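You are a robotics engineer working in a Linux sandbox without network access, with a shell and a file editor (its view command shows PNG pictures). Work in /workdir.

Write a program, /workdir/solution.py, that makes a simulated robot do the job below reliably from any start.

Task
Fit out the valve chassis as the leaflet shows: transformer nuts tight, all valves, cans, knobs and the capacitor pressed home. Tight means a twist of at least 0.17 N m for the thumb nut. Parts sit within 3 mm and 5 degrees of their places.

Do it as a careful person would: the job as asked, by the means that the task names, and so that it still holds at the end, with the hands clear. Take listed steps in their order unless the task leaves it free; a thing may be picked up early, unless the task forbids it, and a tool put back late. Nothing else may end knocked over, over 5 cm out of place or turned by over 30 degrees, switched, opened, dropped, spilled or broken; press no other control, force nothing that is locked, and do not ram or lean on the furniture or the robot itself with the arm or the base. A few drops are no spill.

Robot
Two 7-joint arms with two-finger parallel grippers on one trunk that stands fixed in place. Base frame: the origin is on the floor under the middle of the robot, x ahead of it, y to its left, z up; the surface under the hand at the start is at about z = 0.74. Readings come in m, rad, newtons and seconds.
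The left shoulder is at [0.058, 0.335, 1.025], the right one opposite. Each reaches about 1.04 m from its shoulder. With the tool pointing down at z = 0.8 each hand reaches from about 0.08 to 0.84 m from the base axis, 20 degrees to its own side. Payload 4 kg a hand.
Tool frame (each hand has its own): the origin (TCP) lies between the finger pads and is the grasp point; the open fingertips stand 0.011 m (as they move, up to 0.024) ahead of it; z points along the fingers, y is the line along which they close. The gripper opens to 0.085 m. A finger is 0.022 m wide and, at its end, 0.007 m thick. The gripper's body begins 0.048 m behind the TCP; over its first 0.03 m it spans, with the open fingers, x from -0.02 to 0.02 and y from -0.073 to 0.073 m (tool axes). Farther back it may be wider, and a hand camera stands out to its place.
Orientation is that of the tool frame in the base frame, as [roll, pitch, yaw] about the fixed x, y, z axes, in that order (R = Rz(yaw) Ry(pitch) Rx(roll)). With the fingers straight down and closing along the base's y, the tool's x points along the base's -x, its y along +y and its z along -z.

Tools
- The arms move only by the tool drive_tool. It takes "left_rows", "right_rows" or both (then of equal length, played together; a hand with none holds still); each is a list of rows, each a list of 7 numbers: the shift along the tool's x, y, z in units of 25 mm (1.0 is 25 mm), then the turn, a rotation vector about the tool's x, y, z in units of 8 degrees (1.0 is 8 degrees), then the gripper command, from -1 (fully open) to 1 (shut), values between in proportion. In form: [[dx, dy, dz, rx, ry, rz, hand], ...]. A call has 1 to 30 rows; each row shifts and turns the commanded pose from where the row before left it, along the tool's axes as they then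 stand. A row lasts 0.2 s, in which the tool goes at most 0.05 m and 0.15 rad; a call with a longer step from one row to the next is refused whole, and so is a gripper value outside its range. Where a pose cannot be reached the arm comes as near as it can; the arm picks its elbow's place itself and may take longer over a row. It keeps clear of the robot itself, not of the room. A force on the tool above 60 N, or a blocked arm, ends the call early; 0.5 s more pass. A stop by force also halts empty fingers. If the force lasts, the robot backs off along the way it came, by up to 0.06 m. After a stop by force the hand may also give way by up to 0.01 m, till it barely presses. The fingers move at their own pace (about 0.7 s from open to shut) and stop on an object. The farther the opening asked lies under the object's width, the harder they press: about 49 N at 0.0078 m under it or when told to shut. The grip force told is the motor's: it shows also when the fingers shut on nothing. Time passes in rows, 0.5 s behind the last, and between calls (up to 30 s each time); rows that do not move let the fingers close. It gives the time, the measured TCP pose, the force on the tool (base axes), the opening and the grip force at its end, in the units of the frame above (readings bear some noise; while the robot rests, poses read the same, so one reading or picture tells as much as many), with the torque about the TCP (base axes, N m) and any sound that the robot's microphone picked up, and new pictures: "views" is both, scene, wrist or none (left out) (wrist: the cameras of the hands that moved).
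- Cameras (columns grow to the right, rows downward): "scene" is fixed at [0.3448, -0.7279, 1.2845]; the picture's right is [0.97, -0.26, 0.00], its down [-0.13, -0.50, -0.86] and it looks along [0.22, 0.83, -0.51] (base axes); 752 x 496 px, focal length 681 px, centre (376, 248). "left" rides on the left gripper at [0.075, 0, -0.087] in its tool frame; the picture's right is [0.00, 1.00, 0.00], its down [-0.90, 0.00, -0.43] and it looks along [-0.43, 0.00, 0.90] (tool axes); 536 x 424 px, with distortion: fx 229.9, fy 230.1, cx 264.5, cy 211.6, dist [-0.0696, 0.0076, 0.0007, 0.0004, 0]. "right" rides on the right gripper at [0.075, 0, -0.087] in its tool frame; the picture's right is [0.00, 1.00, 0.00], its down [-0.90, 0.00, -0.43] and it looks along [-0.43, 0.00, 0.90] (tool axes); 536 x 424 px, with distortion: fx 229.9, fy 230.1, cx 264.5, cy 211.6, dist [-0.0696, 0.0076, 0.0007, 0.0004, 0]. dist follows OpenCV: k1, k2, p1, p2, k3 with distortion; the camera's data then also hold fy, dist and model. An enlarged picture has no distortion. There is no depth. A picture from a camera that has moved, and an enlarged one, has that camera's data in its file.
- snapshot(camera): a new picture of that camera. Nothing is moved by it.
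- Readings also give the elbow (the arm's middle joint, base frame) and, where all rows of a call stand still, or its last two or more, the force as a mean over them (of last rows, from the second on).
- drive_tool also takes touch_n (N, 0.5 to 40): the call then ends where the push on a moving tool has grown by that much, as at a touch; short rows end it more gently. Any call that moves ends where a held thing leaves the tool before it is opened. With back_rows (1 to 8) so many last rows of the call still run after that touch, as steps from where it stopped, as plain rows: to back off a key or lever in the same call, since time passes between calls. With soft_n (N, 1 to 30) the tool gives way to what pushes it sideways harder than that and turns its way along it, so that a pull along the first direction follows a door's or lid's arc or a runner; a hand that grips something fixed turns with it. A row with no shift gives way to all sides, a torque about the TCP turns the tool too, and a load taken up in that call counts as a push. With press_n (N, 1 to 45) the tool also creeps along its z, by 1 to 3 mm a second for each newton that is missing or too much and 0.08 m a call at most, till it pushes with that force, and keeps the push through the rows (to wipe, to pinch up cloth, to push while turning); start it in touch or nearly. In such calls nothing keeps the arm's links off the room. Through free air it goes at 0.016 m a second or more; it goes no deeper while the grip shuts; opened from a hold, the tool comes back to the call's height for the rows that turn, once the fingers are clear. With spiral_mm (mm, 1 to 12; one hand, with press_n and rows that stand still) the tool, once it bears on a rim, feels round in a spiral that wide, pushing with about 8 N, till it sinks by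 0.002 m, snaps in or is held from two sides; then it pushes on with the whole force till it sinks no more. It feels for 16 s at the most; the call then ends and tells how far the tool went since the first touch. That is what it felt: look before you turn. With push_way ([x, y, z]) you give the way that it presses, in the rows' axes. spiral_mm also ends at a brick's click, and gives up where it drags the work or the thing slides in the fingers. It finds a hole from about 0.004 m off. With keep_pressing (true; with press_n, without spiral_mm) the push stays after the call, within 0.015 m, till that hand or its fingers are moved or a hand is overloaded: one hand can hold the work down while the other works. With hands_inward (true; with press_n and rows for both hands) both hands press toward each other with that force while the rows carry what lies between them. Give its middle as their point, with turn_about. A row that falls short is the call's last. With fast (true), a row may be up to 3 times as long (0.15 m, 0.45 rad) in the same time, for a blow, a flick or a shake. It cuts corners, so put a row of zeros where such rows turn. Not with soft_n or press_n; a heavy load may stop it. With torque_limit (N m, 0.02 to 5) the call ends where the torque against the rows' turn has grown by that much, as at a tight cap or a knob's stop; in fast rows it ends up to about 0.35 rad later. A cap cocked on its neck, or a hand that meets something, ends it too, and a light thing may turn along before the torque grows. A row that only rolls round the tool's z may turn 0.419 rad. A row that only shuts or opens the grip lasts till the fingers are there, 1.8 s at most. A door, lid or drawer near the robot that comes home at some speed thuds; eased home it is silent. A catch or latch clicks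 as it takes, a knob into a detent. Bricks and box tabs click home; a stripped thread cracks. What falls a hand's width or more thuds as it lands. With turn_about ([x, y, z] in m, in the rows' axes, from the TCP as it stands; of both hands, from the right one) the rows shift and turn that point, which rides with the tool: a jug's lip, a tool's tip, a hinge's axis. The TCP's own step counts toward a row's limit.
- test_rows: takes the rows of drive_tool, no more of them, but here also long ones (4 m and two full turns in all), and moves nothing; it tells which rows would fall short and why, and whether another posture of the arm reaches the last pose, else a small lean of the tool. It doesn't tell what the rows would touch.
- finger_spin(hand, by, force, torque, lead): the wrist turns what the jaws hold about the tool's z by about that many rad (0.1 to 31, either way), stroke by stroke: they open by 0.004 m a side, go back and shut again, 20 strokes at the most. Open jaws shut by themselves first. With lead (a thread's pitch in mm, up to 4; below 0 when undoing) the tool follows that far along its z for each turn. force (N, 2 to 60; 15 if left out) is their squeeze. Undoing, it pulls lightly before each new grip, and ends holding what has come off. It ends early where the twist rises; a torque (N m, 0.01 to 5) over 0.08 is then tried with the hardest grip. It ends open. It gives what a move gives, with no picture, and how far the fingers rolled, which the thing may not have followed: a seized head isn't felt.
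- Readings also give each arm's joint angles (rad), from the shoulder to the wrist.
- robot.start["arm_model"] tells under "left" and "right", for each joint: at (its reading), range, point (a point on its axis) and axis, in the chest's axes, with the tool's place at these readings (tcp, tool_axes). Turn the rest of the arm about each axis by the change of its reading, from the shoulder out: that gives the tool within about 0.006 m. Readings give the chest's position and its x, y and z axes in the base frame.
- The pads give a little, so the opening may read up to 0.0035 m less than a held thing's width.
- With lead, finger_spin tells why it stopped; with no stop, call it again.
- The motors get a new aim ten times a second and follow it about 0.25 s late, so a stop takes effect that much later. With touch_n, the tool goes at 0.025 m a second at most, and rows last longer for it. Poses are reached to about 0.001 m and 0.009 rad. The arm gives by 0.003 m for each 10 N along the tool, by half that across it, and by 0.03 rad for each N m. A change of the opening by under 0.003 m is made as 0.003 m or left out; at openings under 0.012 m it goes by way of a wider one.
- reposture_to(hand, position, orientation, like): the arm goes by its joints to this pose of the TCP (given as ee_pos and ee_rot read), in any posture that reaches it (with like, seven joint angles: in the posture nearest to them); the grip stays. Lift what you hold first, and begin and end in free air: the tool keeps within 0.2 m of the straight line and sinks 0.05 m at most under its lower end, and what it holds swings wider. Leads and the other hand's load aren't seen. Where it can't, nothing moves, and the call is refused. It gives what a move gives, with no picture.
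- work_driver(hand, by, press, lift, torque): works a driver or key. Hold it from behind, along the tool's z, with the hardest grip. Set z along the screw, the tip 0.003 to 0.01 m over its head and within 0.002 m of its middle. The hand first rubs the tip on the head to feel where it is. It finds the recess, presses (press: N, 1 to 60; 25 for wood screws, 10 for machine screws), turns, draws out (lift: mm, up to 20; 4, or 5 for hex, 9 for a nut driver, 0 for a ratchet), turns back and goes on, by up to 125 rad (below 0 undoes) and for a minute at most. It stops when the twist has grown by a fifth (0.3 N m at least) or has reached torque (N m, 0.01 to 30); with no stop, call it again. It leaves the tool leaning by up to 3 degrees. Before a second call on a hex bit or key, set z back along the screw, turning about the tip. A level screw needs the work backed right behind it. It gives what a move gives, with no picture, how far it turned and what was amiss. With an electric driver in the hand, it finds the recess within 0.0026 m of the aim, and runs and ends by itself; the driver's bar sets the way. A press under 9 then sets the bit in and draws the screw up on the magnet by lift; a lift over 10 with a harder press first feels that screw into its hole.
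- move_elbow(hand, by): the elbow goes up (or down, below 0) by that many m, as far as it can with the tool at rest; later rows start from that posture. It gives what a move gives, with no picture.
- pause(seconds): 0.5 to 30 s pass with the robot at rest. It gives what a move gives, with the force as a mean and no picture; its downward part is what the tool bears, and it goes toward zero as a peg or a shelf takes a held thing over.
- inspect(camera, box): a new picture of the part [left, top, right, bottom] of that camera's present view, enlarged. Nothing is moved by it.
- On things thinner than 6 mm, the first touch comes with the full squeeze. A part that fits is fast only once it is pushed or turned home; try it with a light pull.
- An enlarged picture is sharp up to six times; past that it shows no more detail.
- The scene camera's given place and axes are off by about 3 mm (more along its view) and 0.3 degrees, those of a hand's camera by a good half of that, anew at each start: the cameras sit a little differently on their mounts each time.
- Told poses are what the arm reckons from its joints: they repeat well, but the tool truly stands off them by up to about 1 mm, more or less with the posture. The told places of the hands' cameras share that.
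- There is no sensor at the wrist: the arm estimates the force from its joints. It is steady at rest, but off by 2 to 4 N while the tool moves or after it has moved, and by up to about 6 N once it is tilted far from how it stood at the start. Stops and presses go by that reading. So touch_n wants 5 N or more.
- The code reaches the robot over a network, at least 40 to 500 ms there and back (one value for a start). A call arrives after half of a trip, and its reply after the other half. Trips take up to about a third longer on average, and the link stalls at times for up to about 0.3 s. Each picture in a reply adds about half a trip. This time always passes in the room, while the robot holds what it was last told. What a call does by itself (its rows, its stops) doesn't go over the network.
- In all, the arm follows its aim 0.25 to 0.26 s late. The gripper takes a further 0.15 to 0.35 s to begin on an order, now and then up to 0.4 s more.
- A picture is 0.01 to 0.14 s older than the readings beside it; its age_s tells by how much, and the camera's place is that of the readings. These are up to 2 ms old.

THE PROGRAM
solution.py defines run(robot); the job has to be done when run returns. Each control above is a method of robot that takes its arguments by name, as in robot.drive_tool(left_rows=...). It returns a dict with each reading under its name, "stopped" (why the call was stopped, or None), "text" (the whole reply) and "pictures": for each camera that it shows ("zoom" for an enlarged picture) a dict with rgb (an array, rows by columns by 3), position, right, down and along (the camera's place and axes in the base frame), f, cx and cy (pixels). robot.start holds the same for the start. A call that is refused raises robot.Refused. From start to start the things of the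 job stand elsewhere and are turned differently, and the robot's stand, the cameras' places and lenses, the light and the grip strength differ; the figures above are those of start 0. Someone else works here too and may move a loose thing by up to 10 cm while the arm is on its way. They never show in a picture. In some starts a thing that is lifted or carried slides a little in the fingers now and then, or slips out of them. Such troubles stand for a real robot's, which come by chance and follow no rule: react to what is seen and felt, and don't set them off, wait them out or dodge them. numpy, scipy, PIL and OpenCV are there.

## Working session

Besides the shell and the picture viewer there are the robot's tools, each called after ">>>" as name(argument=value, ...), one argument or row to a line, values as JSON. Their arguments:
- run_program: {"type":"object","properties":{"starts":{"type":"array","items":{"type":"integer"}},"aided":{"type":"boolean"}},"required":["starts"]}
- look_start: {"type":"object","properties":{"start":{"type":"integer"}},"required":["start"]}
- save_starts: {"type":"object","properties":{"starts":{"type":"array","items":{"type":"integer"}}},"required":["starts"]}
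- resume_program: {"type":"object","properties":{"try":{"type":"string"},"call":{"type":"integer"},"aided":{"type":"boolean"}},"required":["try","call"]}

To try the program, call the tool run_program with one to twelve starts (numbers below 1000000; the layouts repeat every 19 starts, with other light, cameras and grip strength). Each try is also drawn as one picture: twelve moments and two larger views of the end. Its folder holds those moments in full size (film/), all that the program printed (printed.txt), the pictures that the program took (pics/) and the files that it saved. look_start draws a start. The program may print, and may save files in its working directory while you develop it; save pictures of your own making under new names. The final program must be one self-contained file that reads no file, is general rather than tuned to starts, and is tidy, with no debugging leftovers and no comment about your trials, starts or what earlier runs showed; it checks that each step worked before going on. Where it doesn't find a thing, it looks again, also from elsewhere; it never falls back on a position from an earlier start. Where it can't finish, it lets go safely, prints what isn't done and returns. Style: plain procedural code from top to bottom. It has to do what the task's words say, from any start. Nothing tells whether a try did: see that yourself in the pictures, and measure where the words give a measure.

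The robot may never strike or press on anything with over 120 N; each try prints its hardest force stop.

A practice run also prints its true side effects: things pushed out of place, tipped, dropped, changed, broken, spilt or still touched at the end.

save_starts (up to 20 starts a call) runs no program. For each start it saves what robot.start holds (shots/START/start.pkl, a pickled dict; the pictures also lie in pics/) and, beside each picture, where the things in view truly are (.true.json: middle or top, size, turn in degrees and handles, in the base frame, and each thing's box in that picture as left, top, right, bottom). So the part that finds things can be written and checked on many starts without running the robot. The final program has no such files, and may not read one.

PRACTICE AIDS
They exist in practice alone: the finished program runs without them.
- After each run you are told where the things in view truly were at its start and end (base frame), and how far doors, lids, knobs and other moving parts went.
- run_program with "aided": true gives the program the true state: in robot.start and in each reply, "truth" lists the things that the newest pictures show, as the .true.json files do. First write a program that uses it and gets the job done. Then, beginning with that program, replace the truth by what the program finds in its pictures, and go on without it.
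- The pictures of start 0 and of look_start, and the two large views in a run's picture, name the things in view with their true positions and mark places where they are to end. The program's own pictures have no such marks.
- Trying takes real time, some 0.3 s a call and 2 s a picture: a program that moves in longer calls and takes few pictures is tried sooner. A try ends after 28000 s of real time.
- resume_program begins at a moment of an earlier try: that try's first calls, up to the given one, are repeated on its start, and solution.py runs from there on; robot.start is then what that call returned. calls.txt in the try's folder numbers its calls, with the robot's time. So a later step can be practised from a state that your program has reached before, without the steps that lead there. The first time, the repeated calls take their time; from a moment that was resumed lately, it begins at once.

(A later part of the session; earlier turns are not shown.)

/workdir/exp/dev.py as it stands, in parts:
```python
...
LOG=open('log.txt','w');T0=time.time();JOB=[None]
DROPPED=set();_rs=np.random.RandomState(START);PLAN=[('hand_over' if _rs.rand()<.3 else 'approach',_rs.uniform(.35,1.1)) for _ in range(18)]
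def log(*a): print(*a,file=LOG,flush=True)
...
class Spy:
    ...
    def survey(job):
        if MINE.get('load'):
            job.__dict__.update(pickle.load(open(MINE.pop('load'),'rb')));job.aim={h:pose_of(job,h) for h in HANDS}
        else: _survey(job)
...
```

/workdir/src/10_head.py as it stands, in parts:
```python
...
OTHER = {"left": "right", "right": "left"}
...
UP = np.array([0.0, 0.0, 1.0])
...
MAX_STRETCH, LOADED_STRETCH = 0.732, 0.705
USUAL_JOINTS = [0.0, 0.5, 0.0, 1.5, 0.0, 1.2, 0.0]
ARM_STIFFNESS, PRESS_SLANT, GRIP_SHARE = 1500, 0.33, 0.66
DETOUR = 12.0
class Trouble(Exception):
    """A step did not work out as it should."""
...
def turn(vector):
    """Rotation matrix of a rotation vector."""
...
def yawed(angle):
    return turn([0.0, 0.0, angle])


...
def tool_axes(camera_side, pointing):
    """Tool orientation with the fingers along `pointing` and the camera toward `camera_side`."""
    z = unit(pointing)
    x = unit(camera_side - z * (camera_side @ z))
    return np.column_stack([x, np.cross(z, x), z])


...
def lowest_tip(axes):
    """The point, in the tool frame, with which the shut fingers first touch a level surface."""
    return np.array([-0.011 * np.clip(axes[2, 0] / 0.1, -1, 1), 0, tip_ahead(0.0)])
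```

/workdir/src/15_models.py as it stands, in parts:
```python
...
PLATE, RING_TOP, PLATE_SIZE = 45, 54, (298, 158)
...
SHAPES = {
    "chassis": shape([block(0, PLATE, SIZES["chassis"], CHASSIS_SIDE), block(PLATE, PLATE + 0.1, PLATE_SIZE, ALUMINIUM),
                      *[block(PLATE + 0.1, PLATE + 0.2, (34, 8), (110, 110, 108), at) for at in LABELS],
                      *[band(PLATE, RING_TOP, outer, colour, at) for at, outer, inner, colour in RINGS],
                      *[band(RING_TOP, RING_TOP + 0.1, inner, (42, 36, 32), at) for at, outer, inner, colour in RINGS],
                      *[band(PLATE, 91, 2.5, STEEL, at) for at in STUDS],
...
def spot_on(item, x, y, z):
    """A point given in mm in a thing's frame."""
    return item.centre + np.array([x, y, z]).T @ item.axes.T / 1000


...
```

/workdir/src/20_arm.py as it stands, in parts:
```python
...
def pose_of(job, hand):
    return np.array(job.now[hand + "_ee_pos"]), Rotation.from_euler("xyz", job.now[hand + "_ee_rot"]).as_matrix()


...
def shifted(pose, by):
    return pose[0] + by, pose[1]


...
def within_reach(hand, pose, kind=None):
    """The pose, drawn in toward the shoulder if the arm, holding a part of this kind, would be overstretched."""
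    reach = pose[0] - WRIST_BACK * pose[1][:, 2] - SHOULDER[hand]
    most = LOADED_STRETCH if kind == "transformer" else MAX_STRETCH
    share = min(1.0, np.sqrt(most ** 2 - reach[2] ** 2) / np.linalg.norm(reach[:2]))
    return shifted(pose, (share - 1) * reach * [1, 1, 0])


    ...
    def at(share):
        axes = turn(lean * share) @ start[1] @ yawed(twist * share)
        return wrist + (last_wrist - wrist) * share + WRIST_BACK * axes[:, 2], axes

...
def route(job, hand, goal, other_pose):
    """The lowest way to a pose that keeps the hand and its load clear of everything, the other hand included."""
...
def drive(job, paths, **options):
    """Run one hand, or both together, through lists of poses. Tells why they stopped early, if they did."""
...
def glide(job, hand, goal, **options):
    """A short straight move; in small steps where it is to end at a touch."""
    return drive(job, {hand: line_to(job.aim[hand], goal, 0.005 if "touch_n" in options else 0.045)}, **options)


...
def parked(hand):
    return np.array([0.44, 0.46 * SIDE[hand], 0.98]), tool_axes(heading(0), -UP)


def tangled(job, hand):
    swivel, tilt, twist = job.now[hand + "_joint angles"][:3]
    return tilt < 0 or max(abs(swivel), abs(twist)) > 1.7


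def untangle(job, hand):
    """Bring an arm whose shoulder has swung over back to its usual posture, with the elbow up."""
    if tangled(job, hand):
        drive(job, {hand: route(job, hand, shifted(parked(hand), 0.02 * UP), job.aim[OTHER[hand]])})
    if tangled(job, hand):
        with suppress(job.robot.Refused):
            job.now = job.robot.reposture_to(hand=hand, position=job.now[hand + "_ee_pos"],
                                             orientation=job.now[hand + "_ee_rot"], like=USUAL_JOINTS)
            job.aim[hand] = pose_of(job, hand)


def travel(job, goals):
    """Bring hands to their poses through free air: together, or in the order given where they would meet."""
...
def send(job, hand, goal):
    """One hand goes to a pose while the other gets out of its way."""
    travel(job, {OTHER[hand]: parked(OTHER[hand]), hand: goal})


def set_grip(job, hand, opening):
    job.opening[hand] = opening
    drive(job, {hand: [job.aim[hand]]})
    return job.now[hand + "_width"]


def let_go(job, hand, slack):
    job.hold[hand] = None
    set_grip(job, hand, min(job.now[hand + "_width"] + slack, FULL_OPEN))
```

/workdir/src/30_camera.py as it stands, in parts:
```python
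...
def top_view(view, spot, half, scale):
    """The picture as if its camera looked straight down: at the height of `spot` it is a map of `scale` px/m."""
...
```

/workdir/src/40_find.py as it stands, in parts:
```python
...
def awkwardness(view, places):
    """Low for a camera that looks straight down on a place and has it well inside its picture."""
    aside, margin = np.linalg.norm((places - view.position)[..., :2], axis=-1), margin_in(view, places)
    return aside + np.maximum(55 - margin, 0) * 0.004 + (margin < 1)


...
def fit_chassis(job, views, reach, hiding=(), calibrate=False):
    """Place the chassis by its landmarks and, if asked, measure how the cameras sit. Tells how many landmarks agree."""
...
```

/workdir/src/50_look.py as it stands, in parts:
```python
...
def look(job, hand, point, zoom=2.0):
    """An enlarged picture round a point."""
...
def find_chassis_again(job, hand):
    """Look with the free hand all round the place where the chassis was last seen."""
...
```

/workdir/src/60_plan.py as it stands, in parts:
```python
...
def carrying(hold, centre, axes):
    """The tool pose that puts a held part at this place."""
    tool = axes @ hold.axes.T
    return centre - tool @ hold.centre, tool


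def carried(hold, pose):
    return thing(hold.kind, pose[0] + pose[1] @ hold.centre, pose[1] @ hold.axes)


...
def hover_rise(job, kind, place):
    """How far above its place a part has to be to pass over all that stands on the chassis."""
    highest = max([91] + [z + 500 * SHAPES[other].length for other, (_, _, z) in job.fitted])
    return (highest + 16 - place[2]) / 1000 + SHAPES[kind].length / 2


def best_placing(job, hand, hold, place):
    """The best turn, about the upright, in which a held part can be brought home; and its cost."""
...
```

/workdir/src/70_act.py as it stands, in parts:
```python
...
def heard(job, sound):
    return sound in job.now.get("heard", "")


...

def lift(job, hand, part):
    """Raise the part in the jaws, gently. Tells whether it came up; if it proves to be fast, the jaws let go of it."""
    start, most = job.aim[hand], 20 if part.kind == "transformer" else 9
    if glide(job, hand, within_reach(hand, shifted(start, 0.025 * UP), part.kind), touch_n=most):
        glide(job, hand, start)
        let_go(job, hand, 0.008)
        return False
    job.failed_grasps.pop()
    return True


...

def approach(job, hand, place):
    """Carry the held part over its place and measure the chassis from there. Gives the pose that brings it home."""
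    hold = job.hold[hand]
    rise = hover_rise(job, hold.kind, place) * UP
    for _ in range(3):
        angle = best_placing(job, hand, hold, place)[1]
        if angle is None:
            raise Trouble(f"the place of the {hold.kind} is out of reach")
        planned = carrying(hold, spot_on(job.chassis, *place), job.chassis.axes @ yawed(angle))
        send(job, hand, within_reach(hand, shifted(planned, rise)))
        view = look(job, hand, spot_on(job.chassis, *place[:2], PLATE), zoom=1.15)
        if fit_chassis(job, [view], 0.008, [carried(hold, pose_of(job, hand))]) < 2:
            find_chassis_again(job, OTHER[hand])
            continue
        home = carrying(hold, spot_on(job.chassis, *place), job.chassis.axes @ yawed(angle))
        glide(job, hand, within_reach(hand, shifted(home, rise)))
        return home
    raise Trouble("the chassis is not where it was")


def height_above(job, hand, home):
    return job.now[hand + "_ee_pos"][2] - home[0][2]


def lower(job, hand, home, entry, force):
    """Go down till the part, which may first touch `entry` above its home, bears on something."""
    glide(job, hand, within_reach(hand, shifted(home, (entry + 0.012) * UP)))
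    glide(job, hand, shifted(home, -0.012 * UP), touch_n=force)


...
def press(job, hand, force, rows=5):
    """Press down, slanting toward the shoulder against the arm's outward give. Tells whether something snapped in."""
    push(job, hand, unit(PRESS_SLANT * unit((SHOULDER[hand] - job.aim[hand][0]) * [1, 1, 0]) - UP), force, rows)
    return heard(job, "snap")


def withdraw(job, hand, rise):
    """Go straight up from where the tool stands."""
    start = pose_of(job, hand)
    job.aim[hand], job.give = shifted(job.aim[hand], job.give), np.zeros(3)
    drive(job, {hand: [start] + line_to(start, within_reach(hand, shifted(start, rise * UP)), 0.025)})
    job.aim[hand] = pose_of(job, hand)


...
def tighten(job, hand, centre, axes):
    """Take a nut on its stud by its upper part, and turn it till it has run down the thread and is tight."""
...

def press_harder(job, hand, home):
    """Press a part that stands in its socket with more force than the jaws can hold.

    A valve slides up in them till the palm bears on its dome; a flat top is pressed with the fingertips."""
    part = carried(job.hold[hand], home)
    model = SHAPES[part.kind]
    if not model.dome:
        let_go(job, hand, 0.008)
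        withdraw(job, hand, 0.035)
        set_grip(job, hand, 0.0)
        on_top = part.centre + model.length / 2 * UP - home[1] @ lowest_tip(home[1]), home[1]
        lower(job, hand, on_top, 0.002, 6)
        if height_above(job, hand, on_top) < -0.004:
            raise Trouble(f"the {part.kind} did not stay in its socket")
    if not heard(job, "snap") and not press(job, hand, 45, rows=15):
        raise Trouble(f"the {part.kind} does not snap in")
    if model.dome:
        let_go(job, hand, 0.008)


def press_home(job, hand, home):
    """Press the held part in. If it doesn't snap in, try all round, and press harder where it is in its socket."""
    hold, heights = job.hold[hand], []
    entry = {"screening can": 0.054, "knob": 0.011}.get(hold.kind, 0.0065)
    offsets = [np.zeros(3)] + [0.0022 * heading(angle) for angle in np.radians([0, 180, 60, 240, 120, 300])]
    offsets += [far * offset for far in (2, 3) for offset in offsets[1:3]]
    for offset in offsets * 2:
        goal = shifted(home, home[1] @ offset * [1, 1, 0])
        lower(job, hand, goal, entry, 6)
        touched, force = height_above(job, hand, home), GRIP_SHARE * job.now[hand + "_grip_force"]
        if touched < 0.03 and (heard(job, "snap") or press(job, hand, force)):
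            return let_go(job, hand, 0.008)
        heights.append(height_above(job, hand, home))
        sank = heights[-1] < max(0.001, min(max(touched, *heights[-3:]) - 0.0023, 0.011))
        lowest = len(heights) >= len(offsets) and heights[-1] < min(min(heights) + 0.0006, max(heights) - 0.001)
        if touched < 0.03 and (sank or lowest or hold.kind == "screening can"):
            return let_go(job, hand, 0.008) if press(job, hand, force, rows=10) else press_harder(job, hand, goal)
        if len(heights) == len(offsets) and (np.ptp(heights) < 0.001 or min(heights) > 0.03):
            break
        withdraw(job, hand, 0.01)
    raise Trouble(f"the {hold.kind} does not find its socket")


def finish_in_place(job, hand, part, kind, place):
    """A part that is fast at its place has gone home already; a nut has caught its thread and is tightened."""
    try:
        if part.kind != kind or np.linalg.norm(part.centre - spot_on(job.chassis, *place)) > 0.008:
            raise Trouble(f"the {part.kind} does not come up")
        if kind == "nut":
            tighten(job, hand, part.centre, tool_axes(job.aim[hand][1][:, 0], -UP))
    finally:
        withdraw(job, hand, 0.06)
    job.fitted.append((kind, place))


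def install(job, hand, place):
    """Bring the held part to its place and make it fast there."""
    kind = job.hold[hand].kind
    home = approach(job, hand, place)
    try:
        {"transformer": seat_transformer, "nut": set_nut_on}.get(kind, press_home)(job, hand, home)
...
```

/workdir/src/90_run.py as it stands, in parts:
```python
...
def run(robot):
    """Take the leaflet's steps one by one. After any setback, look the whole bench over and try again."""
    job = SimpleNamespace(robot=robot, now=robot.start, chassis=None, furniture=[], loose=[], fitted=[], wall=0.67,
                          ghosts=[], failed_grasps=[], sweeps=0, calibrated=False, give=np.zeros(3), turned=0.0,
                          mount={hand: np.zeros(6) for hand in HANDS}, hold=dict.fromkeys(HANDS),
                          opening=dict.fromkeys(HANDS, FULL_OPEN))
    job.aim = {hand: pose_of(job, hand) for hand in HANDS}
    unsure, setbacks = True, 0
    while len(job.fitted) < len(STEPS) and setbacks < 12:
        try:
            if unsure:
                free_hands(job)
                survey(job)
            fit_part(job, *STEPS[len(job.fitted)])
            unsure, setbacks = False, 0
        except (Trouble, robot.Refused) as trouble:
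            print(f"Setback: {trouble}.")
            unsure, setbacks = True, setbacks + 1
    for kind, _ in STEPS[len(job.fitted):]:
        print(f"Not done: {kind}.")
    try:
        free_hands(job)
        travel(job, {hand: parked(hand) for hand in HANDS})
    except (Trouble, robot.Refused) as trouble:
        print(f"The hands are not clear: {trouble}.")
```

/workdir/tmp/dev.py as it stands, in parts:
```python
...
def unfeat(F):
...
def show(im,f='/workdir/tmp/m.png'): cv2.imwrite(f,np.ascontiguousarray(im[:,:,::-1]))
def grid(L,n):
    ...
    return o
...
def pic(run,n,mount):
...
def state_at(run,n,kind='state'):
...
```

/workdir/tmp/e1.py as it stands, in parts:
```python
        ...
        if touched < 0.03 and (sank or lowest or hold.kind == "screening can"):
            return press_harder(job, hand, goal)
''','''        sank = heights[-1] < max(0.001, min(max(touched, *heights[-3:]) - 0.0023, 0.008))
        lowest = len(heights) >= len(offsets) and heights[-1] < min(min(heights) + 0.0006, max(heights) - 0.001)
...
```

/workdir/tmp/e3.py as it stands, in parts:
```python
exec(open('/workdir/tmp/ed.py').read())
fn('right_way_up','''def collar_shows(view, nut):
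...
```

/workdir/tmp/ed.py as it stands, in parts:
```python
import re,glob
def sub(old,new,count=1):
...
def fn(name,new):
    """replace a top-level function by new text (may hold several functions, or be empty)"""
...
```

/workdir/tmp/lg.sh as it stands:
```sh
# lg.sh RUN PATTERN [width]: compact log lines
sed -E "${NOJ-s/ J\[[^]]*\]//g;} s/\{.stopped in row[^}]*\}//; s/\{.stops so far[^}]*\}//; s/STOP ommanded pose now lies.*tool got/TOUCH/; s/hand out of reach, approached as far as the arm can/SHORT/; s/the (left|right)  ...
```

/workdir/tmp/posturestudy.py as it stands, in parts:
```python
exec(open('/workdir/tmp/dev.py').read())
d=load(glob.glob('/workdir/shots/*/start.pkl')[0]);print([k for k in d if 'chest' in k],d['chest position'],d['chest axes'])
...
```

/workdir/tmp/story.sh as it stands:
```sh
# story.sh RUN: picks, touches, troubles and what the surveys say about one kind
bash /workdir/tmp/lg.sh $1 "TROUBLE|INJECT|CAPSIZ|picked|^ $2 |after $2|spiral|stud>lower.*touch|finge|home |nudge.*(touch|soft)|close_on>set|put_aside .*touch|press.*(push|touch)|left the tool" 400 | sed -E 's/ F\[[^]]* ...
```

```bash
cd /workdir && cat tmp/presses.py | head -30; python3 - <<'EOF'
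import re,glob,numpy as np
rows=[]
for f in sorted(glob.glob('/workdir/runs/02[02345]*/log.txt')):
    if 'start11[789]' in f or re.search(r'start(11[789]|12\d)',f): continue
    txt=open(f).read()
    for blk in txt.split('=== STEP')[1:]:
        kind=' '.join(blk.split('call')[0].split()[1:])
        if kind in('nut','transformer'): continue
        m=re.findall(r'picked (\w+) cost ([\d.]+).*?hold .*?ax\[(.*?)\].*?recv (None|.*?ax\[(.*?)\])',blk)
        P=[l for l in blk.split('\n') if 'press>push' in l]
        if not m or not P: continue
        ax=np.array((m[-1][4] or m[-1][2]).split(),float);lean=round(np.degrees(np.arccos(min(abs(ax[2]),1))))
        h=re.search(r' ([LR]) \[(.*?)\]',P[0]);p=np.array(h[2].split(),float);reach=np.hypot(p[0]-.058,p[1]-(.335 if h[1]=='L' else -.335))
        rows.append((kind,lean,reach,len(P),sum('blocked' in l for l in P),any('snap' in l for l in P),f.split('/')[-2]))
for lo,hi in((0,4),(4,12),(12,20),(20,50)):
    R=[r for r in rows if lo<=r[1]<hi];print(lo,hi,len(R),'first',sum(r[3]==1 for r in R),'second',sum(r[3]==2 for r in R),'more',[(r[0][:4],round(r[2],2),r[3],r[6][9:]) for r in R if r[3]>2],'blocked',sum(r[4]>0 for r in R))
print([(r[1],round(r[2],2),r[3],r[4],r[6][9:]) for r in rows if r[0]=='capacitor'])
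EOF
```

```text
import re,sys,glob
import numpy as np
only=sys.argv[2:] 
rows=[]
for d in sorted(glob.glob('/workdir/runs/0*')):
    n=d.split('/')[-1]
    if int(n[:3])<int(sys.argv[1]): continue
    try: L=open(d+'/log.txt').read().split('\n')
    except: continue
    cur=None
    for l in L:
        if l.startswith('=== STEP'): kind=' '.join(l.split()[3:]).split(' call')[0]; cur=None
        m=re.match(r'  home \[(.*?)\]',l)
        if m: home=np.array(m[1].split(),float); cur=[]; rows.append((n,kind,cur))
        if cur is not None and 'press_home' in l:
            m=re.search(r'[LR] \[(.*?)\] F\[(.*?)\] w(\S+) g(\S+)',l)
            if not m: continue
            p=np.array(m[1].split(),float); h=1000*(p[2]-home[2]); F=float(m[2].split(',')[2])
            if 'lower' in l and 'touch_n' in l: cur.append(('H' if 'harder' in l else '')+f't{h:.1f}'+('*' if 'snap' in l else ''))
            elif 'push' in l: cur.append(('H' if 'harder' in l else '')+f'p{h:.1f}({F:.0f}/{float(m[4]):.0f})'+('*' if 'snap' in l else ''))
by={}
for n,k,c in rows:
    if c: by.setdefault(k,[]).append((n,c))
for k,v in by.items():
    ok=[c for n,c in v if len(c)<=2 and c[-1].endswith('*')]
    t=[float(c[0][1:].rstrip('*')) for c in ok]; p=[float(c[1][1:].split('(')[0]) for c in ok if len(c)==2]
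    print(k,'first-press ok',len(ok),'of',len(v),'touch',np.round(np.percentile(t,[0,25,50,75,100]),1),'home',np.round(np.percentile(p,[0,25,50,75,100]),1) if p else '')
    for n,c in v:
        if c not in ok: print('   ',n,' '.join(c)[:260])
0 4 259 first 240 second 8 more [('larg', np.float64(0.62), 3, '61'), ('smal', np.float64(0.67), 3, '73'), ('scre', np.float64(0.44), 3, '102'), ('scre', np.float64(0.52), 3, '102'), ('coil', np.float64(0.56), 7, '102'), ('capa', np.float64(0.51), 9, '105'), ('capa', np.float64(0.55), 20, '95'), ('capa', np.float64(0.55), 13, '95'), ('capa', np.float64(0.65), 3, '108'), ('scre', np.float64(0.6), 3, '108'), ('larg', np.float64(0.61), 3, '21')] blocked 0
4 12 18 first 13 second 3 more [('capa', np.float64(0.71), 5, '61'), ('coil', np.float64(0.7), 14, '73')] blocked 2
12 20 35 first 34 second 1 more [] blocked 0
20 50 4 first 2 second 0 more [('tall', np.float64(0.78), 3, '73'), ('capa', np.float64(0.78), 3, '55')] blocked 1
[(0, np.float64(0.6), 1, 0, '60'), (8, np.float64(0.71), 5, 0, '61'), (0, np.float64(0.5), 1, 0, '63'), (0, np.float64(0.58), 1, 0, '73'), (0, np.float64(0.65), 1, 0, '103'), (0, np.float64(0.52), 1, 0, '109'), (8, np.float64(0.72), 1, 0, '110'), (24, np.float64(0.79), 1, 0, '112'), (0, np.float64(0.62), 1, 0, '100'), (0, np.float64(0.59), 2, 0, '102'), (0, np.float64(0.51), 9, 0, '105'), (0, np.float64(0.64), 1, 0, '106'), (8, np.float64(0.72), 1, 0, '116'), (0, np.float64(0.55), 20, 0, '95'), (0, np.float64(0.55), 13, 0, '95'), (0, np.float64(0.55), 1, 0, '96'), (8, np.float64(0.72), 2, 0, '104'), (24, np.float64(0.8), 1, 0, '107'), (0, np.float64(0.65), 3, 0, '108'), (8, np.float64(0.72), 1, 0, '2'), (8, np.float64(0.72), 2, 1, '21'), (0, np.float64(0.61), 1, 0, '22'), (24, np.float64(0.78), 3, 2, '55')]
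```

```bash
cd /workdir && python3 tmp/presses.py 20 | awk '/^capacitor/{f=1;print;next} /first-press/{f=0} f' | cut -c1-330; bash tmp/lg.sh 023_start95 "=== STEP 3|TROUBLE|after cap|picked|home|press>push" 200 | awk '/STEP 3/{f=1} f' | head -32 | sed -E 's/ fit -1.00//g; s/\{press_n: [0-9.]+\}//' | cut -c1-150
```

```text
capacitor first-press ok 14 of 27 touch [1.5 4.3 4.8 6.1 7.9] home [-3.6 -2.  -0.8  0.1  2.4]
    020_start61 t3.5 p0.2(26/54) t4.1 p3.8(31/54) t3.3 p0.1(25/54) t4.0 p3.7(30/54) t3.9 p-2.4(25/54)*
    021_start57 t3.5 p0.5(27/44) p-3.1(28/44)*
    021_start62 t4.7 p1.8(30/54) p-2.1(37/55)*
    023_start102 t4.1 p1.1(27/44) p-2.7(31/45)*
    023_start105 t6.5 p3.3(28/47) t6.6 p6.7(32/47) t6.4 p6.1(31/47) t6.6 p6.3(33/47) t5.6 p3.0(30/47) t6.3 p6.1(33/47) t5.1 p2.5(28/47) p2.3(33/47) Ht27.4 Hp24.1(48/37)*
    023_start95 t6.8 p3.5(27/44) t7.6 p7.2(30/45) t7.1 p6.8(28/44) t6.8 p6.5(29/45) t6.4 p6.3(28/45) t6.6 p6.7(30/45) t5.9 p5.8(30/45) t5.9 p3.1(27/44) t6.5 p6.3(30/45) t4.8 p2.7(26/45) t6.2 p6.5(28/44) t5.7 p5.6(28/45) t4.7 p4.7(30/45) t5.9 p5.8(29/45) t5.4 p5.4(30/44) t5.5 
    023_start95 t7.0 p4.3(29/45) t7.4 p4.4(29/45) t7.6 p7.5(29/45) t7.6 p4.3(25/45) t7.5 p7.2(29/45) t7.5 p7.0(30/45) t6.3 p3.9(28/45) t7.4 p7.0(31/44) t6.9 p6.9(30/44) t6.9 p6.7(31/45) t6.8 p6.6(30/45) t6.0 p3.3(26/46) Ht29.5 Hp26.2(48/35)*
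    024_start104 t4.9 p2.2(25/52) p-2.1(34/52)*
    024_start108 t5.2 p2.7(26/45) p2.2(31/45) Ht29.7 Hp26.3(46/35)*
    024_start119 t4.8 p2.4(19/51) p-0.9(21/51)*
    025_start21 t4.8 p1.7(27/62) p-4.6(-1/62)*
    025_start55 t4.2 p1.2(25/60) p-4.6(-2/60) Ht27.7 Hp27.3(2/49)
    027_start55 t3.7 p0.8(21/60) p-5.6(-1/59)*
=== STEP 3 capacitor call 89 real 1951
 after capacitor [.6872 .3311 .7555] ax[.32 .95 0.] fit .92
 after capacitor [.6881 .3348 .7555] ax[-.32 -.95 -0.] fit .92
 picked left cost 1.0 way .0 aside False hold capacitor [.0085 -0. .0097] ax[1. -0. 0.] recv capacitor [-0. 0. .0302] ax[0. 0. -1.]
 home [.3805 .1105 .8504] chassis [.5003 .1136 .74] -24.65
108 578.4 press>push 5  R [.3795 .1095 .8539] F[.4, -.7, 27.2] w.0304 g44.5 
112 584.0 press>push 5  R [.3815 .1113 .8576] F[-.3, -2.4, 29.9] w.0304 g44.8 
116 589.3 press>push 5  R [.3794 .1091 .8572] F[1.8, .2, 27.9] w.0304 g44.0 
120 594.7 press>push 5  R [.382 .1105 .8569] F[.0, -.2, 28.9] w.0304 g45.2 
124 600.0 press>push 5  R [.3791 .1101 .8567] F[.7, -.6, 27.7] w.0304 g45.2 
128 605.5 press>push 5  R [.3803 .1078 .8571] F[-1.8, -4.2, 30.3] w.0304 g45.0 
132 610.9 press>push 5  R [.3802 .1121 .8562] F[3.5, .0, 29.5] w.0304 g45.1 
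136 616.4 press>push 5  R [.3834 .1135 .8535] F[2.6, .8, 27.2] w.0304 g44.5 
140 621.7 press>push 5  R [.377 .1065 .8567] F[.7, -1.9, 29.5] w.0304 g45.0 
144 627.2 press>push 5  R [.3841 .1149 .8531] F[.4, -.8, 26.0] w.0304 g45.3 
148 632.7 press>push 5  R [.3763 .1054 .8569] F[.9, .5, 28.3] w.0304 g44.1 
152 638.3 press>push 5  R [.3798 .1104 .856] F[1.0, .8, 28.3] w.0304 g45.2 
156 643.9 press>push 5  R [.3821 .1122 .8551] F[2.4, .4, 29.7] w.0304 g44.6 
160 649.3 press>push 5  R [.3783 .1083 .8562] F[.6, .7, 29.3] w.0304 g44.7 
164 654.8 press>push 5  R [.3816 .1104 .8558] F[.1, 2.1, 30.4] w.0304 g44.4 
168 660.2 press>push 5  R [.3789 .1102 .8558] F[.6, -.9, 30.0] w.0304 g44.4 
172 665.7 press>push 5  R [.3802 .1078 .8561] F[.2, -.8, 28.4] w.0304 g44.9 
176 671.1 press>push 5  R [.3796 .1125 .8557] F[1.3, -1.5, 29.4] w.0304 g45.3 
180 676.6 press>push 5  R [.384 .1148 .8536] F[3.2, .8, 29.0] w.0304 g44.9 
186 688.2 press_harder>press>push 15  R [.3727 .1019 .8502] F[-11.0, -15.6, 54.0] w.0 g34.9 
!!! TROUBLE the capacitor does not snap in
=== STEP 3 capacitor call 214 real 2526
 after capacitor [.3771 -.072 .7555] ax[-.81 .59 0.] fit .90
 after capacitor [.3741 -.0697 .7555] ax[.8 -.6 -0.] fit .90
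 picked left cost 1.1 way .0 aside False hold capacitor [.0085 -0. .0097] ax[1. 0. 0.] recv capacitor [-0. 0. .0302] ax[0. 0. -1.]
 home [.3793 .1096 .8498] chassis [.5004 .1139 .74] -24.72
235 778.7 press>push 5  R [.3788 .1083 .8541] F[.7, .1, 28.6] w.0308 g44.8 
```

```bash
cd /workdir && cat > tmp/e4.py <<'EOF'
exec(open('/workdir/tmp/ed.py').read())
sub('''USUAL_JOINTS = [0.0, 0.5, 0.0, 1.5, 0.0, 1.2, 0.0]
''','''USUAL_JOINTS = [0.0, 0.45, 0.0, 1.35, 0.0, 1.35, 0.0]
LEAST_JOINTS, MOST_JOINTS = [-1.7, 0.0, -1.7, 0.0, -2.3, -0.5, -3.0], [1.7, 1.5, 1.7, 2.6, 2.3, 2.02, 3.0]
''')
fn('tangled','''def tangled(job, hand):
    joints = np.array(job.now[hand + "_joint angles"])
    return ((joints < LEAST_JOINTS) | (joints > MOST_JOINTS)).any()


def tool_at(job, hand, joints):
    """The tool's pose at these joint angles."""
    model, chest = job.robot.start["arm_model"][hand], np.transpose(job.robot.start["chest axes"])
    position, axes = np.array(model["tcp"]), np.transpose(model["tool_axes"])
    for point, axis, angle in reversed(list(zip(model["point"], model["axis"], joints - model["at"]))):
        spin = turn(angle * np.array(axis))
        position, axes = point + spin @ (position - point), spin @ axes
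    return job.robot.start["chest position"] + chest @ position, chest @ axes
''')
fn('untangle','''def untangle(job, hand):
    """Bring an arm whose shoulder or wrist has swung over back to its usual posture, in stages, high over the bench."""
    if tangled(job, hand):
        drive(job, {hand: route(job, hand, shifted(parked(hand), 0.02 * UP), job.aim[OTHER[hand]])})
    if tangled(job, hand):
        for joints in np.linspace(job.now[hand + "_joint angles"], USUAL_JOINTS, 5)[1:]:
            position, axes = tool_at(job, hand, joints)
            with suppress(job.robot.Refused):
                job.now = job.robot.reposture_to(hand=hand, position=position.tolist(), like=joints.tolist(),
                                                 orientation=Rotation.from_matrix(axes).as_euler("xyz").tolist())
        job.aim[hand] = pose_of(job, hand)
''')
fn('approach','''def approach(job, hand, place):
    """Carry the held part over its place and measure the chassis from there. Gives the pose that brings it home.

    If too little of the chassis shows there, the other hand looks for it."""
    hold = job.hold[hand]
    rise = hover_rise(job, hold.kind, place) * UP
    for looked_round in (False, True):
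        angle = best_placing(job, hand, hold, place)[1]
        if angle is None:
            raise Trouble(f"the place of the {hold.kind} is out of reach")
        planned = carrying(hold, spot_on(job.chassis, *place), job.chassis.axes @ yawed(angle))
        send(job, hand, within_reach(hand, shifted(planned, rise)))
        view = look(job, hand, spot_on(job.chassis, *place[:2], PLATE), zoom=1.15)
        if fit_chassis(job, [view], 0.008, [carried(hold, pose_of(job, hand))]) >= 2 or looked_round:
            break
        find_chassis_again(job, OTHER[hand])
    home = carrying(hold, spot_on(job.chassis, *place), job.chassis.axes @ yawed(angle))
    glide(job, hand, within_reach(hand, shifted(home, rise)))
    return home
''')
fn('lift','''def lift(job, hand, part):
    """Raise the part in the jaws, gently. Tells whether it came up, and goes back if it proves to be fast."""
    start, most = job.aim[hand], 20 if part.kind == "transformer" else 9
    if glide(job, hand, within_reach(hand, shifted(start, 0.025 * UP), part.kind), touch_n=most):
        glide(job, hand, start)
        return False
    job.failed_grasps.pop()
    return True
''')
fn('press_harder','''def press_harder(job, hand, home):
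    """Press a part that stands in its socket for longer and, if need be, with more force than the jaws can hold.

    A valve then slides up in them till the palm bears on its dome; a flat top is pressed with the fingertips."""
    part = carried(job.hold[hand], home)
    model = SHAPES[part.kind]
    if press(job, hand, GRIP_SHARE * job.now[hand + "_grip_force"], rows=10):
        return let_go(job, hand, 0.008)
    if not model.dome:
        let_go(job, hand, 0.008)
        withdraw(job, hand, 0.035)
        set_grip(job, hand, 0.0)
        on_top = part.centre + model.length / 2 * UP - home[1] @ lowest_tip(home[1]), home[1]
        lower(job, hand, on_top, 0.002, 6)
        if height_above(job, hand, on_top) < -0.004:
            raise Trouble(f"the {part.kind} did not stay in its socket")
    if not heard(job, "snap") and not press(job, hand, 45, rows=15):
        raise Trouble(f"the {part.kind} does not snap in")
    if model.dome:
        let_go(job, hand, 0.008)
''')
sub('''            return let_go(job, hand, 0.008) if press(job, hand, force, rows=10) else press_harder(job, hand, goal)
''','''            return press_harder(job, hand, goal)
''')
fn('finish_in_place','''def finish_in_place(job, hand, part, kind, place):
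    """A part that is fast at its place is pressed as far home as it goes; a nut has caught its thread."""
    try:
        if part.kind != kind or np.linalg.norm(part.centre - spot_on(job.chassis, *place)) > 0.012:
            raise Trouble(f"the {part.kind} does not come up")
        if kind == "nut":
            let_go(job, hand, 0.008)
            tighten(job, hand, part.centre, tool_axes(job.aim[hand][1][:, 0], -UP))
        else:
            with suppress(Trouble):
                press_harder(job, hand, job.aim[hand])
    finally:
        if job.hold[hand]:
            let_go(job, hand, 0.008)
        withdraw(job, hand, 0.06)
    job.fitted.append((kind, place))
''')
EOF
python3 tmp/e4.py; bash tmp/story.sh 025_start120 knob | awk '/hold knob/{f=1} f' | grep -v "^[0-9]* [0-9.]* finge" | head -40; bash tmp/story.sh 025_start120 coil | grep "^ coil" | uniq -w 18 | grep -v "\[.48" | head
```

```text
 picked left cost .8 way .6 aside False hold knob [.0016 -0. .0188] ax[-.26 0. -.97]
--- INJECTED DROP travel 15 18
306 964.8 travel 19 L [.5375 -.0342 .8785] w.0393 g.0 STOP the held thing left the tool 
!!! TROUBLE the knob slipped out of the fingers
 knob [.7691 .0089 .749] ax[0. 0. 1.] fit .89
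 knob [.5766 -.0495 .7978] ax[.97 -.23 0.] fit .49
 after knob [.5748 -.0511 .7978] ax[.98 -.22 0.] fit .49
 after knob [.5741 -.0521 .7978] ax[.98 -.21 0.] fit .49
340 1032.5 close_on>set_grip 1 R [.5778 -.0529 .8128] w.0289 g53.1 
!!! TROUBLE the jaws did not close on a knob
 knob [.7695 .009 .749] ax[0. 0. 1.] fit .90
 knob [.8185 .1023 .7528] ax[1. 0. 0.] fit .36
 after knob [.7688 .0096 .749] ax[0. 0. 1.] fit .90
374 1095.4 close_on>set_grip 1 L [.7649 .0126 .7657] w.0255 g52.8 
 picked left cost 1.7 way .6 aside False hold knob [-.0016 -0. .0188] ax[.26 0. -.97]
 home [.5345 -.0289 .8157]
381 1106.3 press>push 5 {press_n: 34.848} L [.5341 -.0285 .815] w.0255 g52.5 {heard: snap}
!!! TROUBLE the knob is no longer where it was
 knob [.5625 -.0594 .7528] ax[-.63 .78 0.] fit .49
!!! TROUBLE the fingers cant get at the knob
 knob [.5439 .4257 .7678] ax[-.48 .88 0.] fit .28
!!! TROUBLE the knob is no longer where it was
 knob [.8224 -.1396 .7528] ax[.08 1. 0.] fit .43
 after knob [.8213 -.138 .7528] ax[.05 1. 0.] fit .43
 after knob [.8211 -.1419 .7528] ax[.36 .93 0.] fit .43
!!! TROUBLE there is no room for the fingers round the knob
 knob [.5766 -.0534 .7978] ax[-.63 .78 0.] fit .54
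!!! TROUBLE the knob is no longer where it was
!!! TROUBLE no loose knob is to be seen
 knob [.8228 -.1395 .7528] ax[0. 1. 0.] fit .43
 after knob [.8209 -.1376 .7528] ax[.08 1. 0.] fit .43
 after knob [.8207 -.1432 .7528] ax[.1 .99 0.] fit .43
 after knob [.8214 -.1381 .7528] ax[.03 1. 0.] fit .43
 after knob [.8197 -.1377 .7528] ax[1. .05 0.] fit .43
!!! TROUBLE there is no room for the fingers round the knob
 knob [.8188 .2163 .7528] ax[1. -.03 0.] fit .29
592 1543.5 choose_nudge 14  L [.815 .2225 .7839] w.0 g42.4 
!!! TROUBLE the knob had to be drawn into the open
 knob [.8224 .2178 .7528] ax[1. -.05 0.] fit .22
622 1606.3 choose_nudge 14  L [.8189 .2235 .7836] w.0 g42.6 
 coil can [.5141 .3105 .753] ax[0. 1. 0.] fit .88
 coil can [.8348 -.1493 .753] ax[.99 .1 0.] fit .22
 coil can [.8349 -.1494 .753] ax[.99 .1 0.] fit .22
```

```bash
cd /workdir && cat > tmp/at.py <<'EOF'
# at.py RUN half x,y,z survey... : top views round a spot in surveys
exec(open('/workdir/tmp/dev.py').read())
L=[];half=float(sys.argv[2])
for spec in sys.argv[3:]:
    if ',' in spec: c=np.array(spec.split(','),float);continue
    if spec[0]=='p':
        n=int(spec[1:]);v=pic(sys.argv[1],n,state_at(sys.argv[1],n).mount)
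    else:
        job=state_at(sys.argv[1],int(spec),'survey');v=min(job.views,key=lambda v:awkwardness(v,c))
    im=unfeat(top_view(v,c,half,110/half).image).copy();cv2.putText(im,spec,(3,14),0,.5,(255,0,0),1);L.append(im)
show(grid(L,6))
EOF
ls runs/025_start120 | grep survey | tr '\n' ' '; grep -n "coil can \[" runs/025_start120/log.txt | awk '{print $1,$4,$5,$6}' | tr '\n' ';' | cut -c1-900; python3 tmp/at.py 025_start120 .06 .575,-.05,.797 335 p339 370 410 440 470 500 530 560 590 620 660
```

```text
survey035.pkl survey069.pkl survey116.pkl survey168.pkl survey207.pkl survey246.pkl survey280.pkl survey333.pkl survey369.pkl survey412.pkl survey439.pkl survey468.pkl survey499.pkl survey528.pkl survey555.pkl survey590.pkl survey620.pkl survey650.pkl survey679.pkl survey706.pkl 39: [0.5141 0.3105 0.753;41: [0.4823 0.1823 0.753;104: [0.482 0.1818 0.753;181: [0.4822 0.1817 0.753;188: [ 0.8348 -0.1493;261: [0.4822 0.1818 0.753;318: [0.4823 0.1817 0.753;387: [0.4821 0.1819 0.753;441: [0.482 0.1817 0.753;514: [0.4823 0.1816 0.753;574: [0.4824 0.1814 0.753;581: [ 0.8349 -0.1494;641: [0.4823 0.1817 0.753;681: [0.4822 0.1819 0.753;731: [0.4823 0.1817 0.753;782: [0.4821 0.1821 0.753;826: [0.4823 0.1818 0.753;869: [0.4823 0.1815 0.753;929: [0.4824 0.1817 0.753;969: [0.4822 0.1818 0.753;1020: [0.4821 0.1817 0.753;1068: [0.4822 0.1818 0.753;1106: [0.4821 0.1818 0.753;Traceback (most recent call last):
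  File "/workdir/tmp/at.py", line 7, in <module>
    n=int(spec[1:]);v=pic(sys.argv[1],n,state_at(sys.argv[1],n).mount)
                      ~~~^^^^^^^^^^^^^^^^^^^^^^^^^^^^^^^^^^^^^^^^^^^^^
  File "<string>", line 21, in pic
  File "<string>", line 5, in load
FileNotFoundError: [Errno 2] No such file or directory: '/workdir/runs/025_start120/pic339.pkl'
```

View /workdir/tmp/m.png

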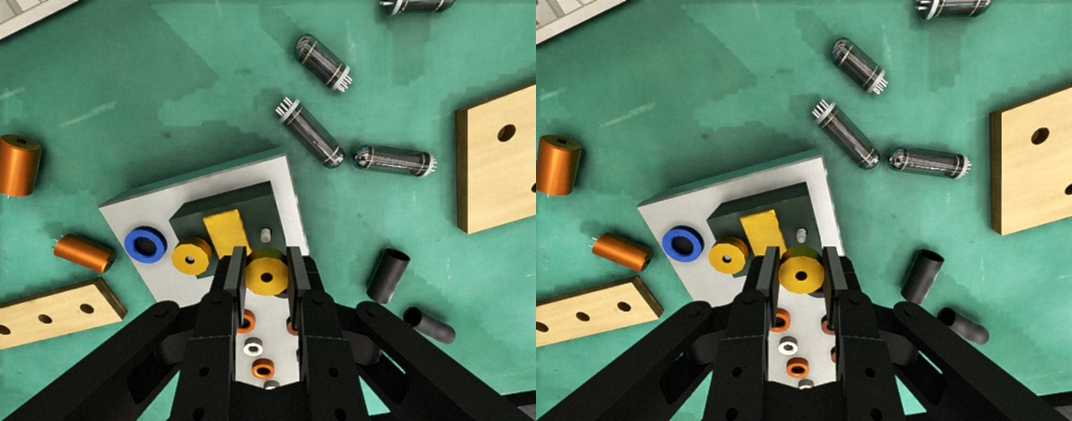

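```bash
cd /workdir && python3 tmp/at.py 025_start120 .06 .575,-.05,.797 335 p337 370 412 440 500 .514,.31,.753 36 70 .61,.25,.753 70 117 && bash tmp/lg.sh 025_start120 "^(3[89]|4[0-3]) |INJ" 170 | head -8; grep -A3 -m1 "^chassis" runs/025_start120/log.txt | tail -1 >/dev/null; sed -n '/^69 /,/=== STEP/p' runs/025_start120/log.txt | grep transformer | cut -c1-100
```

```text
38 92.9 pick 1 L [.8334 .3386 .8067] F[.6, .1, .7] w.0663 g.3 
39 95.2 feel_toward 8 {touch_n: 10} L [.8409 .3391 .7669] F[.7, 1.0, -1.0] w.0663 g.1 
40 97.3 close_on>set_grip 1 L [.8412 .3394 .7671] F[.0, -.7, 2.1] w.052 g51.9 
41 99.2 lift 6 {touch_n: 20} L [.8389 .3397 .7911] F[.4, .0, -7.7] w.052 g52.2 
--- INJECTED DROP travel 7 13
42 102.4 travel 11 L [.4871 .1036 .8708] F[1.3, -.3, -.3] w.0663 g.1 STOP the held thing left the tool 
43 105.8 survey>sweep>travel 9 L [.4305 .4788 1.0104] F[-.8, -.7, -.7] w.0603 g.0 R [.4314 -.1256 1.0097] F[.2, .4, 1.2] w.0603 g.0 {heard: thud}
--- INJECTED DROP travel 5 11
   transformer [0.6297 0.1808 0.7585] ax[0. 0. 1.] fit 0.88
=== STEP 0 transformer call 69 real 494
```

View /workdir/tmp/m.png

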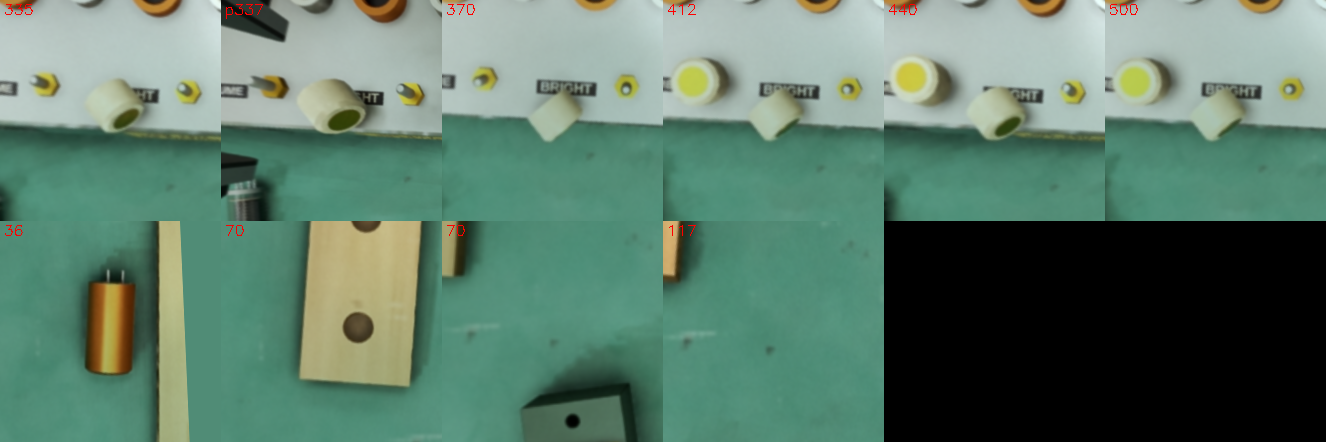

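```bash
cd /workdir && for d in runs/01[4-9]* runs/02[02345]*; do s=${d##*start}; case $s in 117|118|119|120|121|122|123) continue;; esac; [ -f $d/printed.txt ] && { c=$(grep -h "Setback" $d/printed.txt | sed 's/Setback: //' | sort | uniq -c | sed -E 's/^ +//' | tr '\n' ' '); [ -n "$c" ] && echo "${d#runs/}: $c" | cut -c1-330; }; done; ls -d runs/02[02345]* | wc -l
```

```text
014_start19: 6 an arm did not get where it should. 
014_start22: 1 something is in the way of the fingers. 1 the chassis is not where it was. 1 the nut did not run down its stud. 3 the nut slipped out of the fingers. 
014_start29: 1 the screening can is no longer where it was. 1 the small valve is no longer where it was. 
014_start36: 1 the chassis is not where it was. 4 the large valve is no longer where it was. 1 the small valve is no longer where it was. 1 there is no room for the fingers round the large valve. 4 there is no room for the fingers round the small valve. 
016_start38: 1 the jaws did not close on a knob. 1 the jaws did not close on a small valve. 1 the screening can does not go over its valve. 
016_start43: 1 the large valve does not snap in. 2 the large valve is no longer where it was. 5 there is no room for the fingers round the large valve. 
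017_start52: 1 the capacitor slipped out of the fingers. 6 the small valve is no longer where it was. 2 there is no room for the fingers round the small valve. 
017_start53: 1 the other hand did not get hold of the tall valve. 7 the small valve is no longer where it was. 1 there is no room for the fingers round the small valve. 
017_start55: 2 an arm was stopped on its way. 3 the chassis is not to be seen. 1 the nut did not run down its stud. 3 the nut slipped out of the fingers. 1 the transformer slipped out of the fingers. 
020_start60: 1 the jaws did not close on a coil can. 
020_start61: 1 something is in the way of the fingers. 
020_start63: 1 the capacitor is no longer where it was. 
020_start73: 1 the coil can does not find its socket. 1 the screening can does not go over its valve. 
023_start102: 1 the capacitor is no longer where it was. 
023_start104: 7 no grasp brings the nut to its place. 1 the nut did not run down its stud. 1 the nut had to be drawn into the open. 1 the nut slipped out of the fingers. 3 there is no room for the fingers round the nut. 
023_start105: 1 it found no way there; nothing moved. 
023_start106: 1 the transformer is no longer where it was. 
023_start116: 1 something is in the way of the fingers. 1 the coil can slipped out of the fingers. 
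023_start95: 1 the capacitor does not snap in. 1 the large valve slipped out of the fingers. 
023_start96: 1 the transformer is no longer where it was. 
024_start104: 1 the nut did not run down its stud. 1 the nut does not go over its stud. 1 the nut had to be drawn into the open. 1 the nut had to be tipped over. 3 the nut slipped out of the fingers. 1 there is no room for the fingers round the nut. 
024_start107: 1 an arm did not get where it should. 
024_start108: 1 the jaws did not close on a capacitor. 
025_start2: 1 the jaws did not close on a nut. 1 the nut slipped out of the fingers. 
025_start22: 1 something is in the way of the fingers. 
025_start55: 12 an arm did not get where it should. 1 the capacitor does not come up. 1 the capacitor does not snap in. 1 the chassis is not where it was. 
32
```

```bash
cd /workdir && bash tmp/story.sh 025_start122 knob | awk '/hold knob/{f=1} f' | grep -v "^[0-9]* [0-9.]* finge" | cut -c1-110 | head -42;  ls runs/025_start122 | grep survey | tr -d 'a-z.' | tr '\n' ' '; bash tmp/story.sh 025_start123 transformer | cut -c1-110 | head -14; ls runs/025_start123 | grep survey | tr -d 'a-z.' | tr '\n' ' '
```

```text
 picked left cost .0 way .0 aside False hold knob [0. 0. .0166] ax[0. 0. -1.]
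--- INJECTED DROP travel 4 13
279 919.5 travel 8 L [.6172 .1955 .8772] w.0399 g.1 STOP the held thing left the tool {heard: thud}
!!! TROUBLE the knob slipped out of the fingers
 knob [.7524 .3825 .749] ax[0. 0. 1.] fit .87
 knob [.6438 .2961 .749] ax[0. 0. 1.] fit .87
 after knob [.6439 .2972 .749] ax[0. 0. 1.] fit .87
311 981.1 close_on>set_grip 1 L [.6445 .2966 .7651] w.0257 g58.8 
 picked left cost .0 way .0 aside False hold knob [0. 0. .0166] ax[0. 0. -1.]
 home [.535 -.02 .8151]
318 991.7 press>push 5 {press_n: 39.006} L [.5348 -.0206 .8145] w.0257 g59.1 {heard: snap}
 after knob [.7532 .3822 .749] ax[0. 0. 1.] fit .87
325 1004.5 close_on>set_grip 1 L [.7508 .384 .7688] w.0257 g59.2 
 picked left cost .7 way .6 aside False hold knob [-.0016 -0. .0188] ax[.26 0. -.97]
--- INJECTED DROP travel 10 14
327 1010.1 travel 14 L [.5299 -.0977 .8806] w.0396 g.0 STOP the held thing left the tool 
!!! TROUBLE the knob slipped out of the fingers
 knob [.5913 .2202 .749] ax[0. 0. 1.] fit .42
 after knob [.5904 .2206 .749] ax[0. 0. 1.] fit .42
!!! TROUBLE something is in the way of the fingers
 knob [.5642 -.034 .7978] ax[.1 .99 0.] fit .50
 after knob [.5645 -.0349 .7978] ax[.04 1. 0.] fit .50
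!!! TROUBLE the knob is no longer where it was
 knob [.8055 .1924 .7528] ax[1. .05 0.] fit .33
!!! TROUBLE the knob is no longer where it was
 knob [.6491 .043 .7978] ax[-.57 .82 0.] fit .34
 after knob [.6431 .09 .7978] ax[-.99 -.1 -0.] fit .34
!!! TROUBLE there is no room for the fingers round the knob
 knob [.6267 -.3956 .7678] ax[0. 1. 0.] fit .38
!!! TROUBLE the knob is no longer where it was
 knob [.8264 -.2079 .7528] ax[-.38 .92 0.] fit .30
!!! TROUBLE the knob is no longer where it was
 knob [.5645 .2437 .7678] ax[.9 .43 0.] fit .28
!!! TROUBLE the knob is no longer where it was
 knob [.8079 .0996 .7528] ax[1. .03 0.] fit .30
!!! TROUBLE the knob is no longer where it was
!!! TROUBLE no loose knob is to be seen
!!! TROUBLE no loose knob is to be seen
 knob [.5642 -.0343 .7978] ax[.1 .99 0.] fit .51
 after knob [.5645 -.0348 .7978] ax[.04 1. 0.] fit .51
 after knob [.5656 -.0337 .7978] ax[.13 .99 0.] fit .51
652 1678.6 close_on>set_grip 1 L [.5609 -.0328 .817] w.0172 g58.4 
035 069 126 179 218 253 306 354 386 417 446 475 504 533 562 591 618 645  transformer [.7596 .4785 .7585] ax[0. 0. 1.] fit .89
 after transformer [.7593 .4771 .7585] ax[0. 0. 1.] fit .89
40 105.2 close_on>set_grip 1 L [.7582 .474 .7706] w.052 g56.4 
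 picked left cost 1.7 way 1.6 aside False hold transformer [0. 0. .012] ax[-.26 0. -.97]
--- INJECTED DROP travel 7 16
42 111.3 travel 11 L [.6572 .3038 .8705] w.0664 g.1 STOP the held thing left the tool 
!!! TROUBLE the transformer slipped out of the fingers
 transformer [.7726 .3275 .7585] ax[0. 0. 1.] fit .42
 after transformer [.7783 .3264 .766] ax[-.86 -.51 -0.] fit .42
 after transformer [.7779 .327 .766] ax[-.71 -.71 -0.] fit .42
 after transformer [.7779 .3322 .7585] ax[0. -0. -1.] fit .42
 after transformer [.7813 .3243 .7585] ax[0. -0. -1.] fit .42
80 197.2 close_on>set_grip 1 L [.7787 .3292 .7662] w.042 g55.6 
!!! TROUBLE the jaws did not close on a transformer
035 069 109 146 173 200 227 254 281 308 335 362 
```

```bash
cd /workdir && grep "PIC" runs/025_start123/log.txt | grep closely | cut -d' ' -f1 | tr '\n' ' '; grep "PIC" runs/025_start122/log.txt | grep closely | cut -d' ' -f1 | tr '\n' ' ' | tail -c 60; python3 tmp/at.py 025_start123 .075 .78,.327,.77 69 p71 p73 p75 109 146 && cp tmp/m.png tmp/m1.png && python3 tmp/at.py 025_start122 .05 .564,-.034,.797 354 386 p388 p390 417 645 && python3 -c "
import cv2,numpy as np
cv2.imwrite('/workdir/tmp/m.png',np.vstack([cv2.imread('/workdir/tmp/m1.png'),cv2.imread('/workdir/tmp/m.png')]))"
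```

```text
37 71 73 75 77 111 114 117 119 255 274 308 322 356 388 390 419 448 477 506 535 564 647 649 
```

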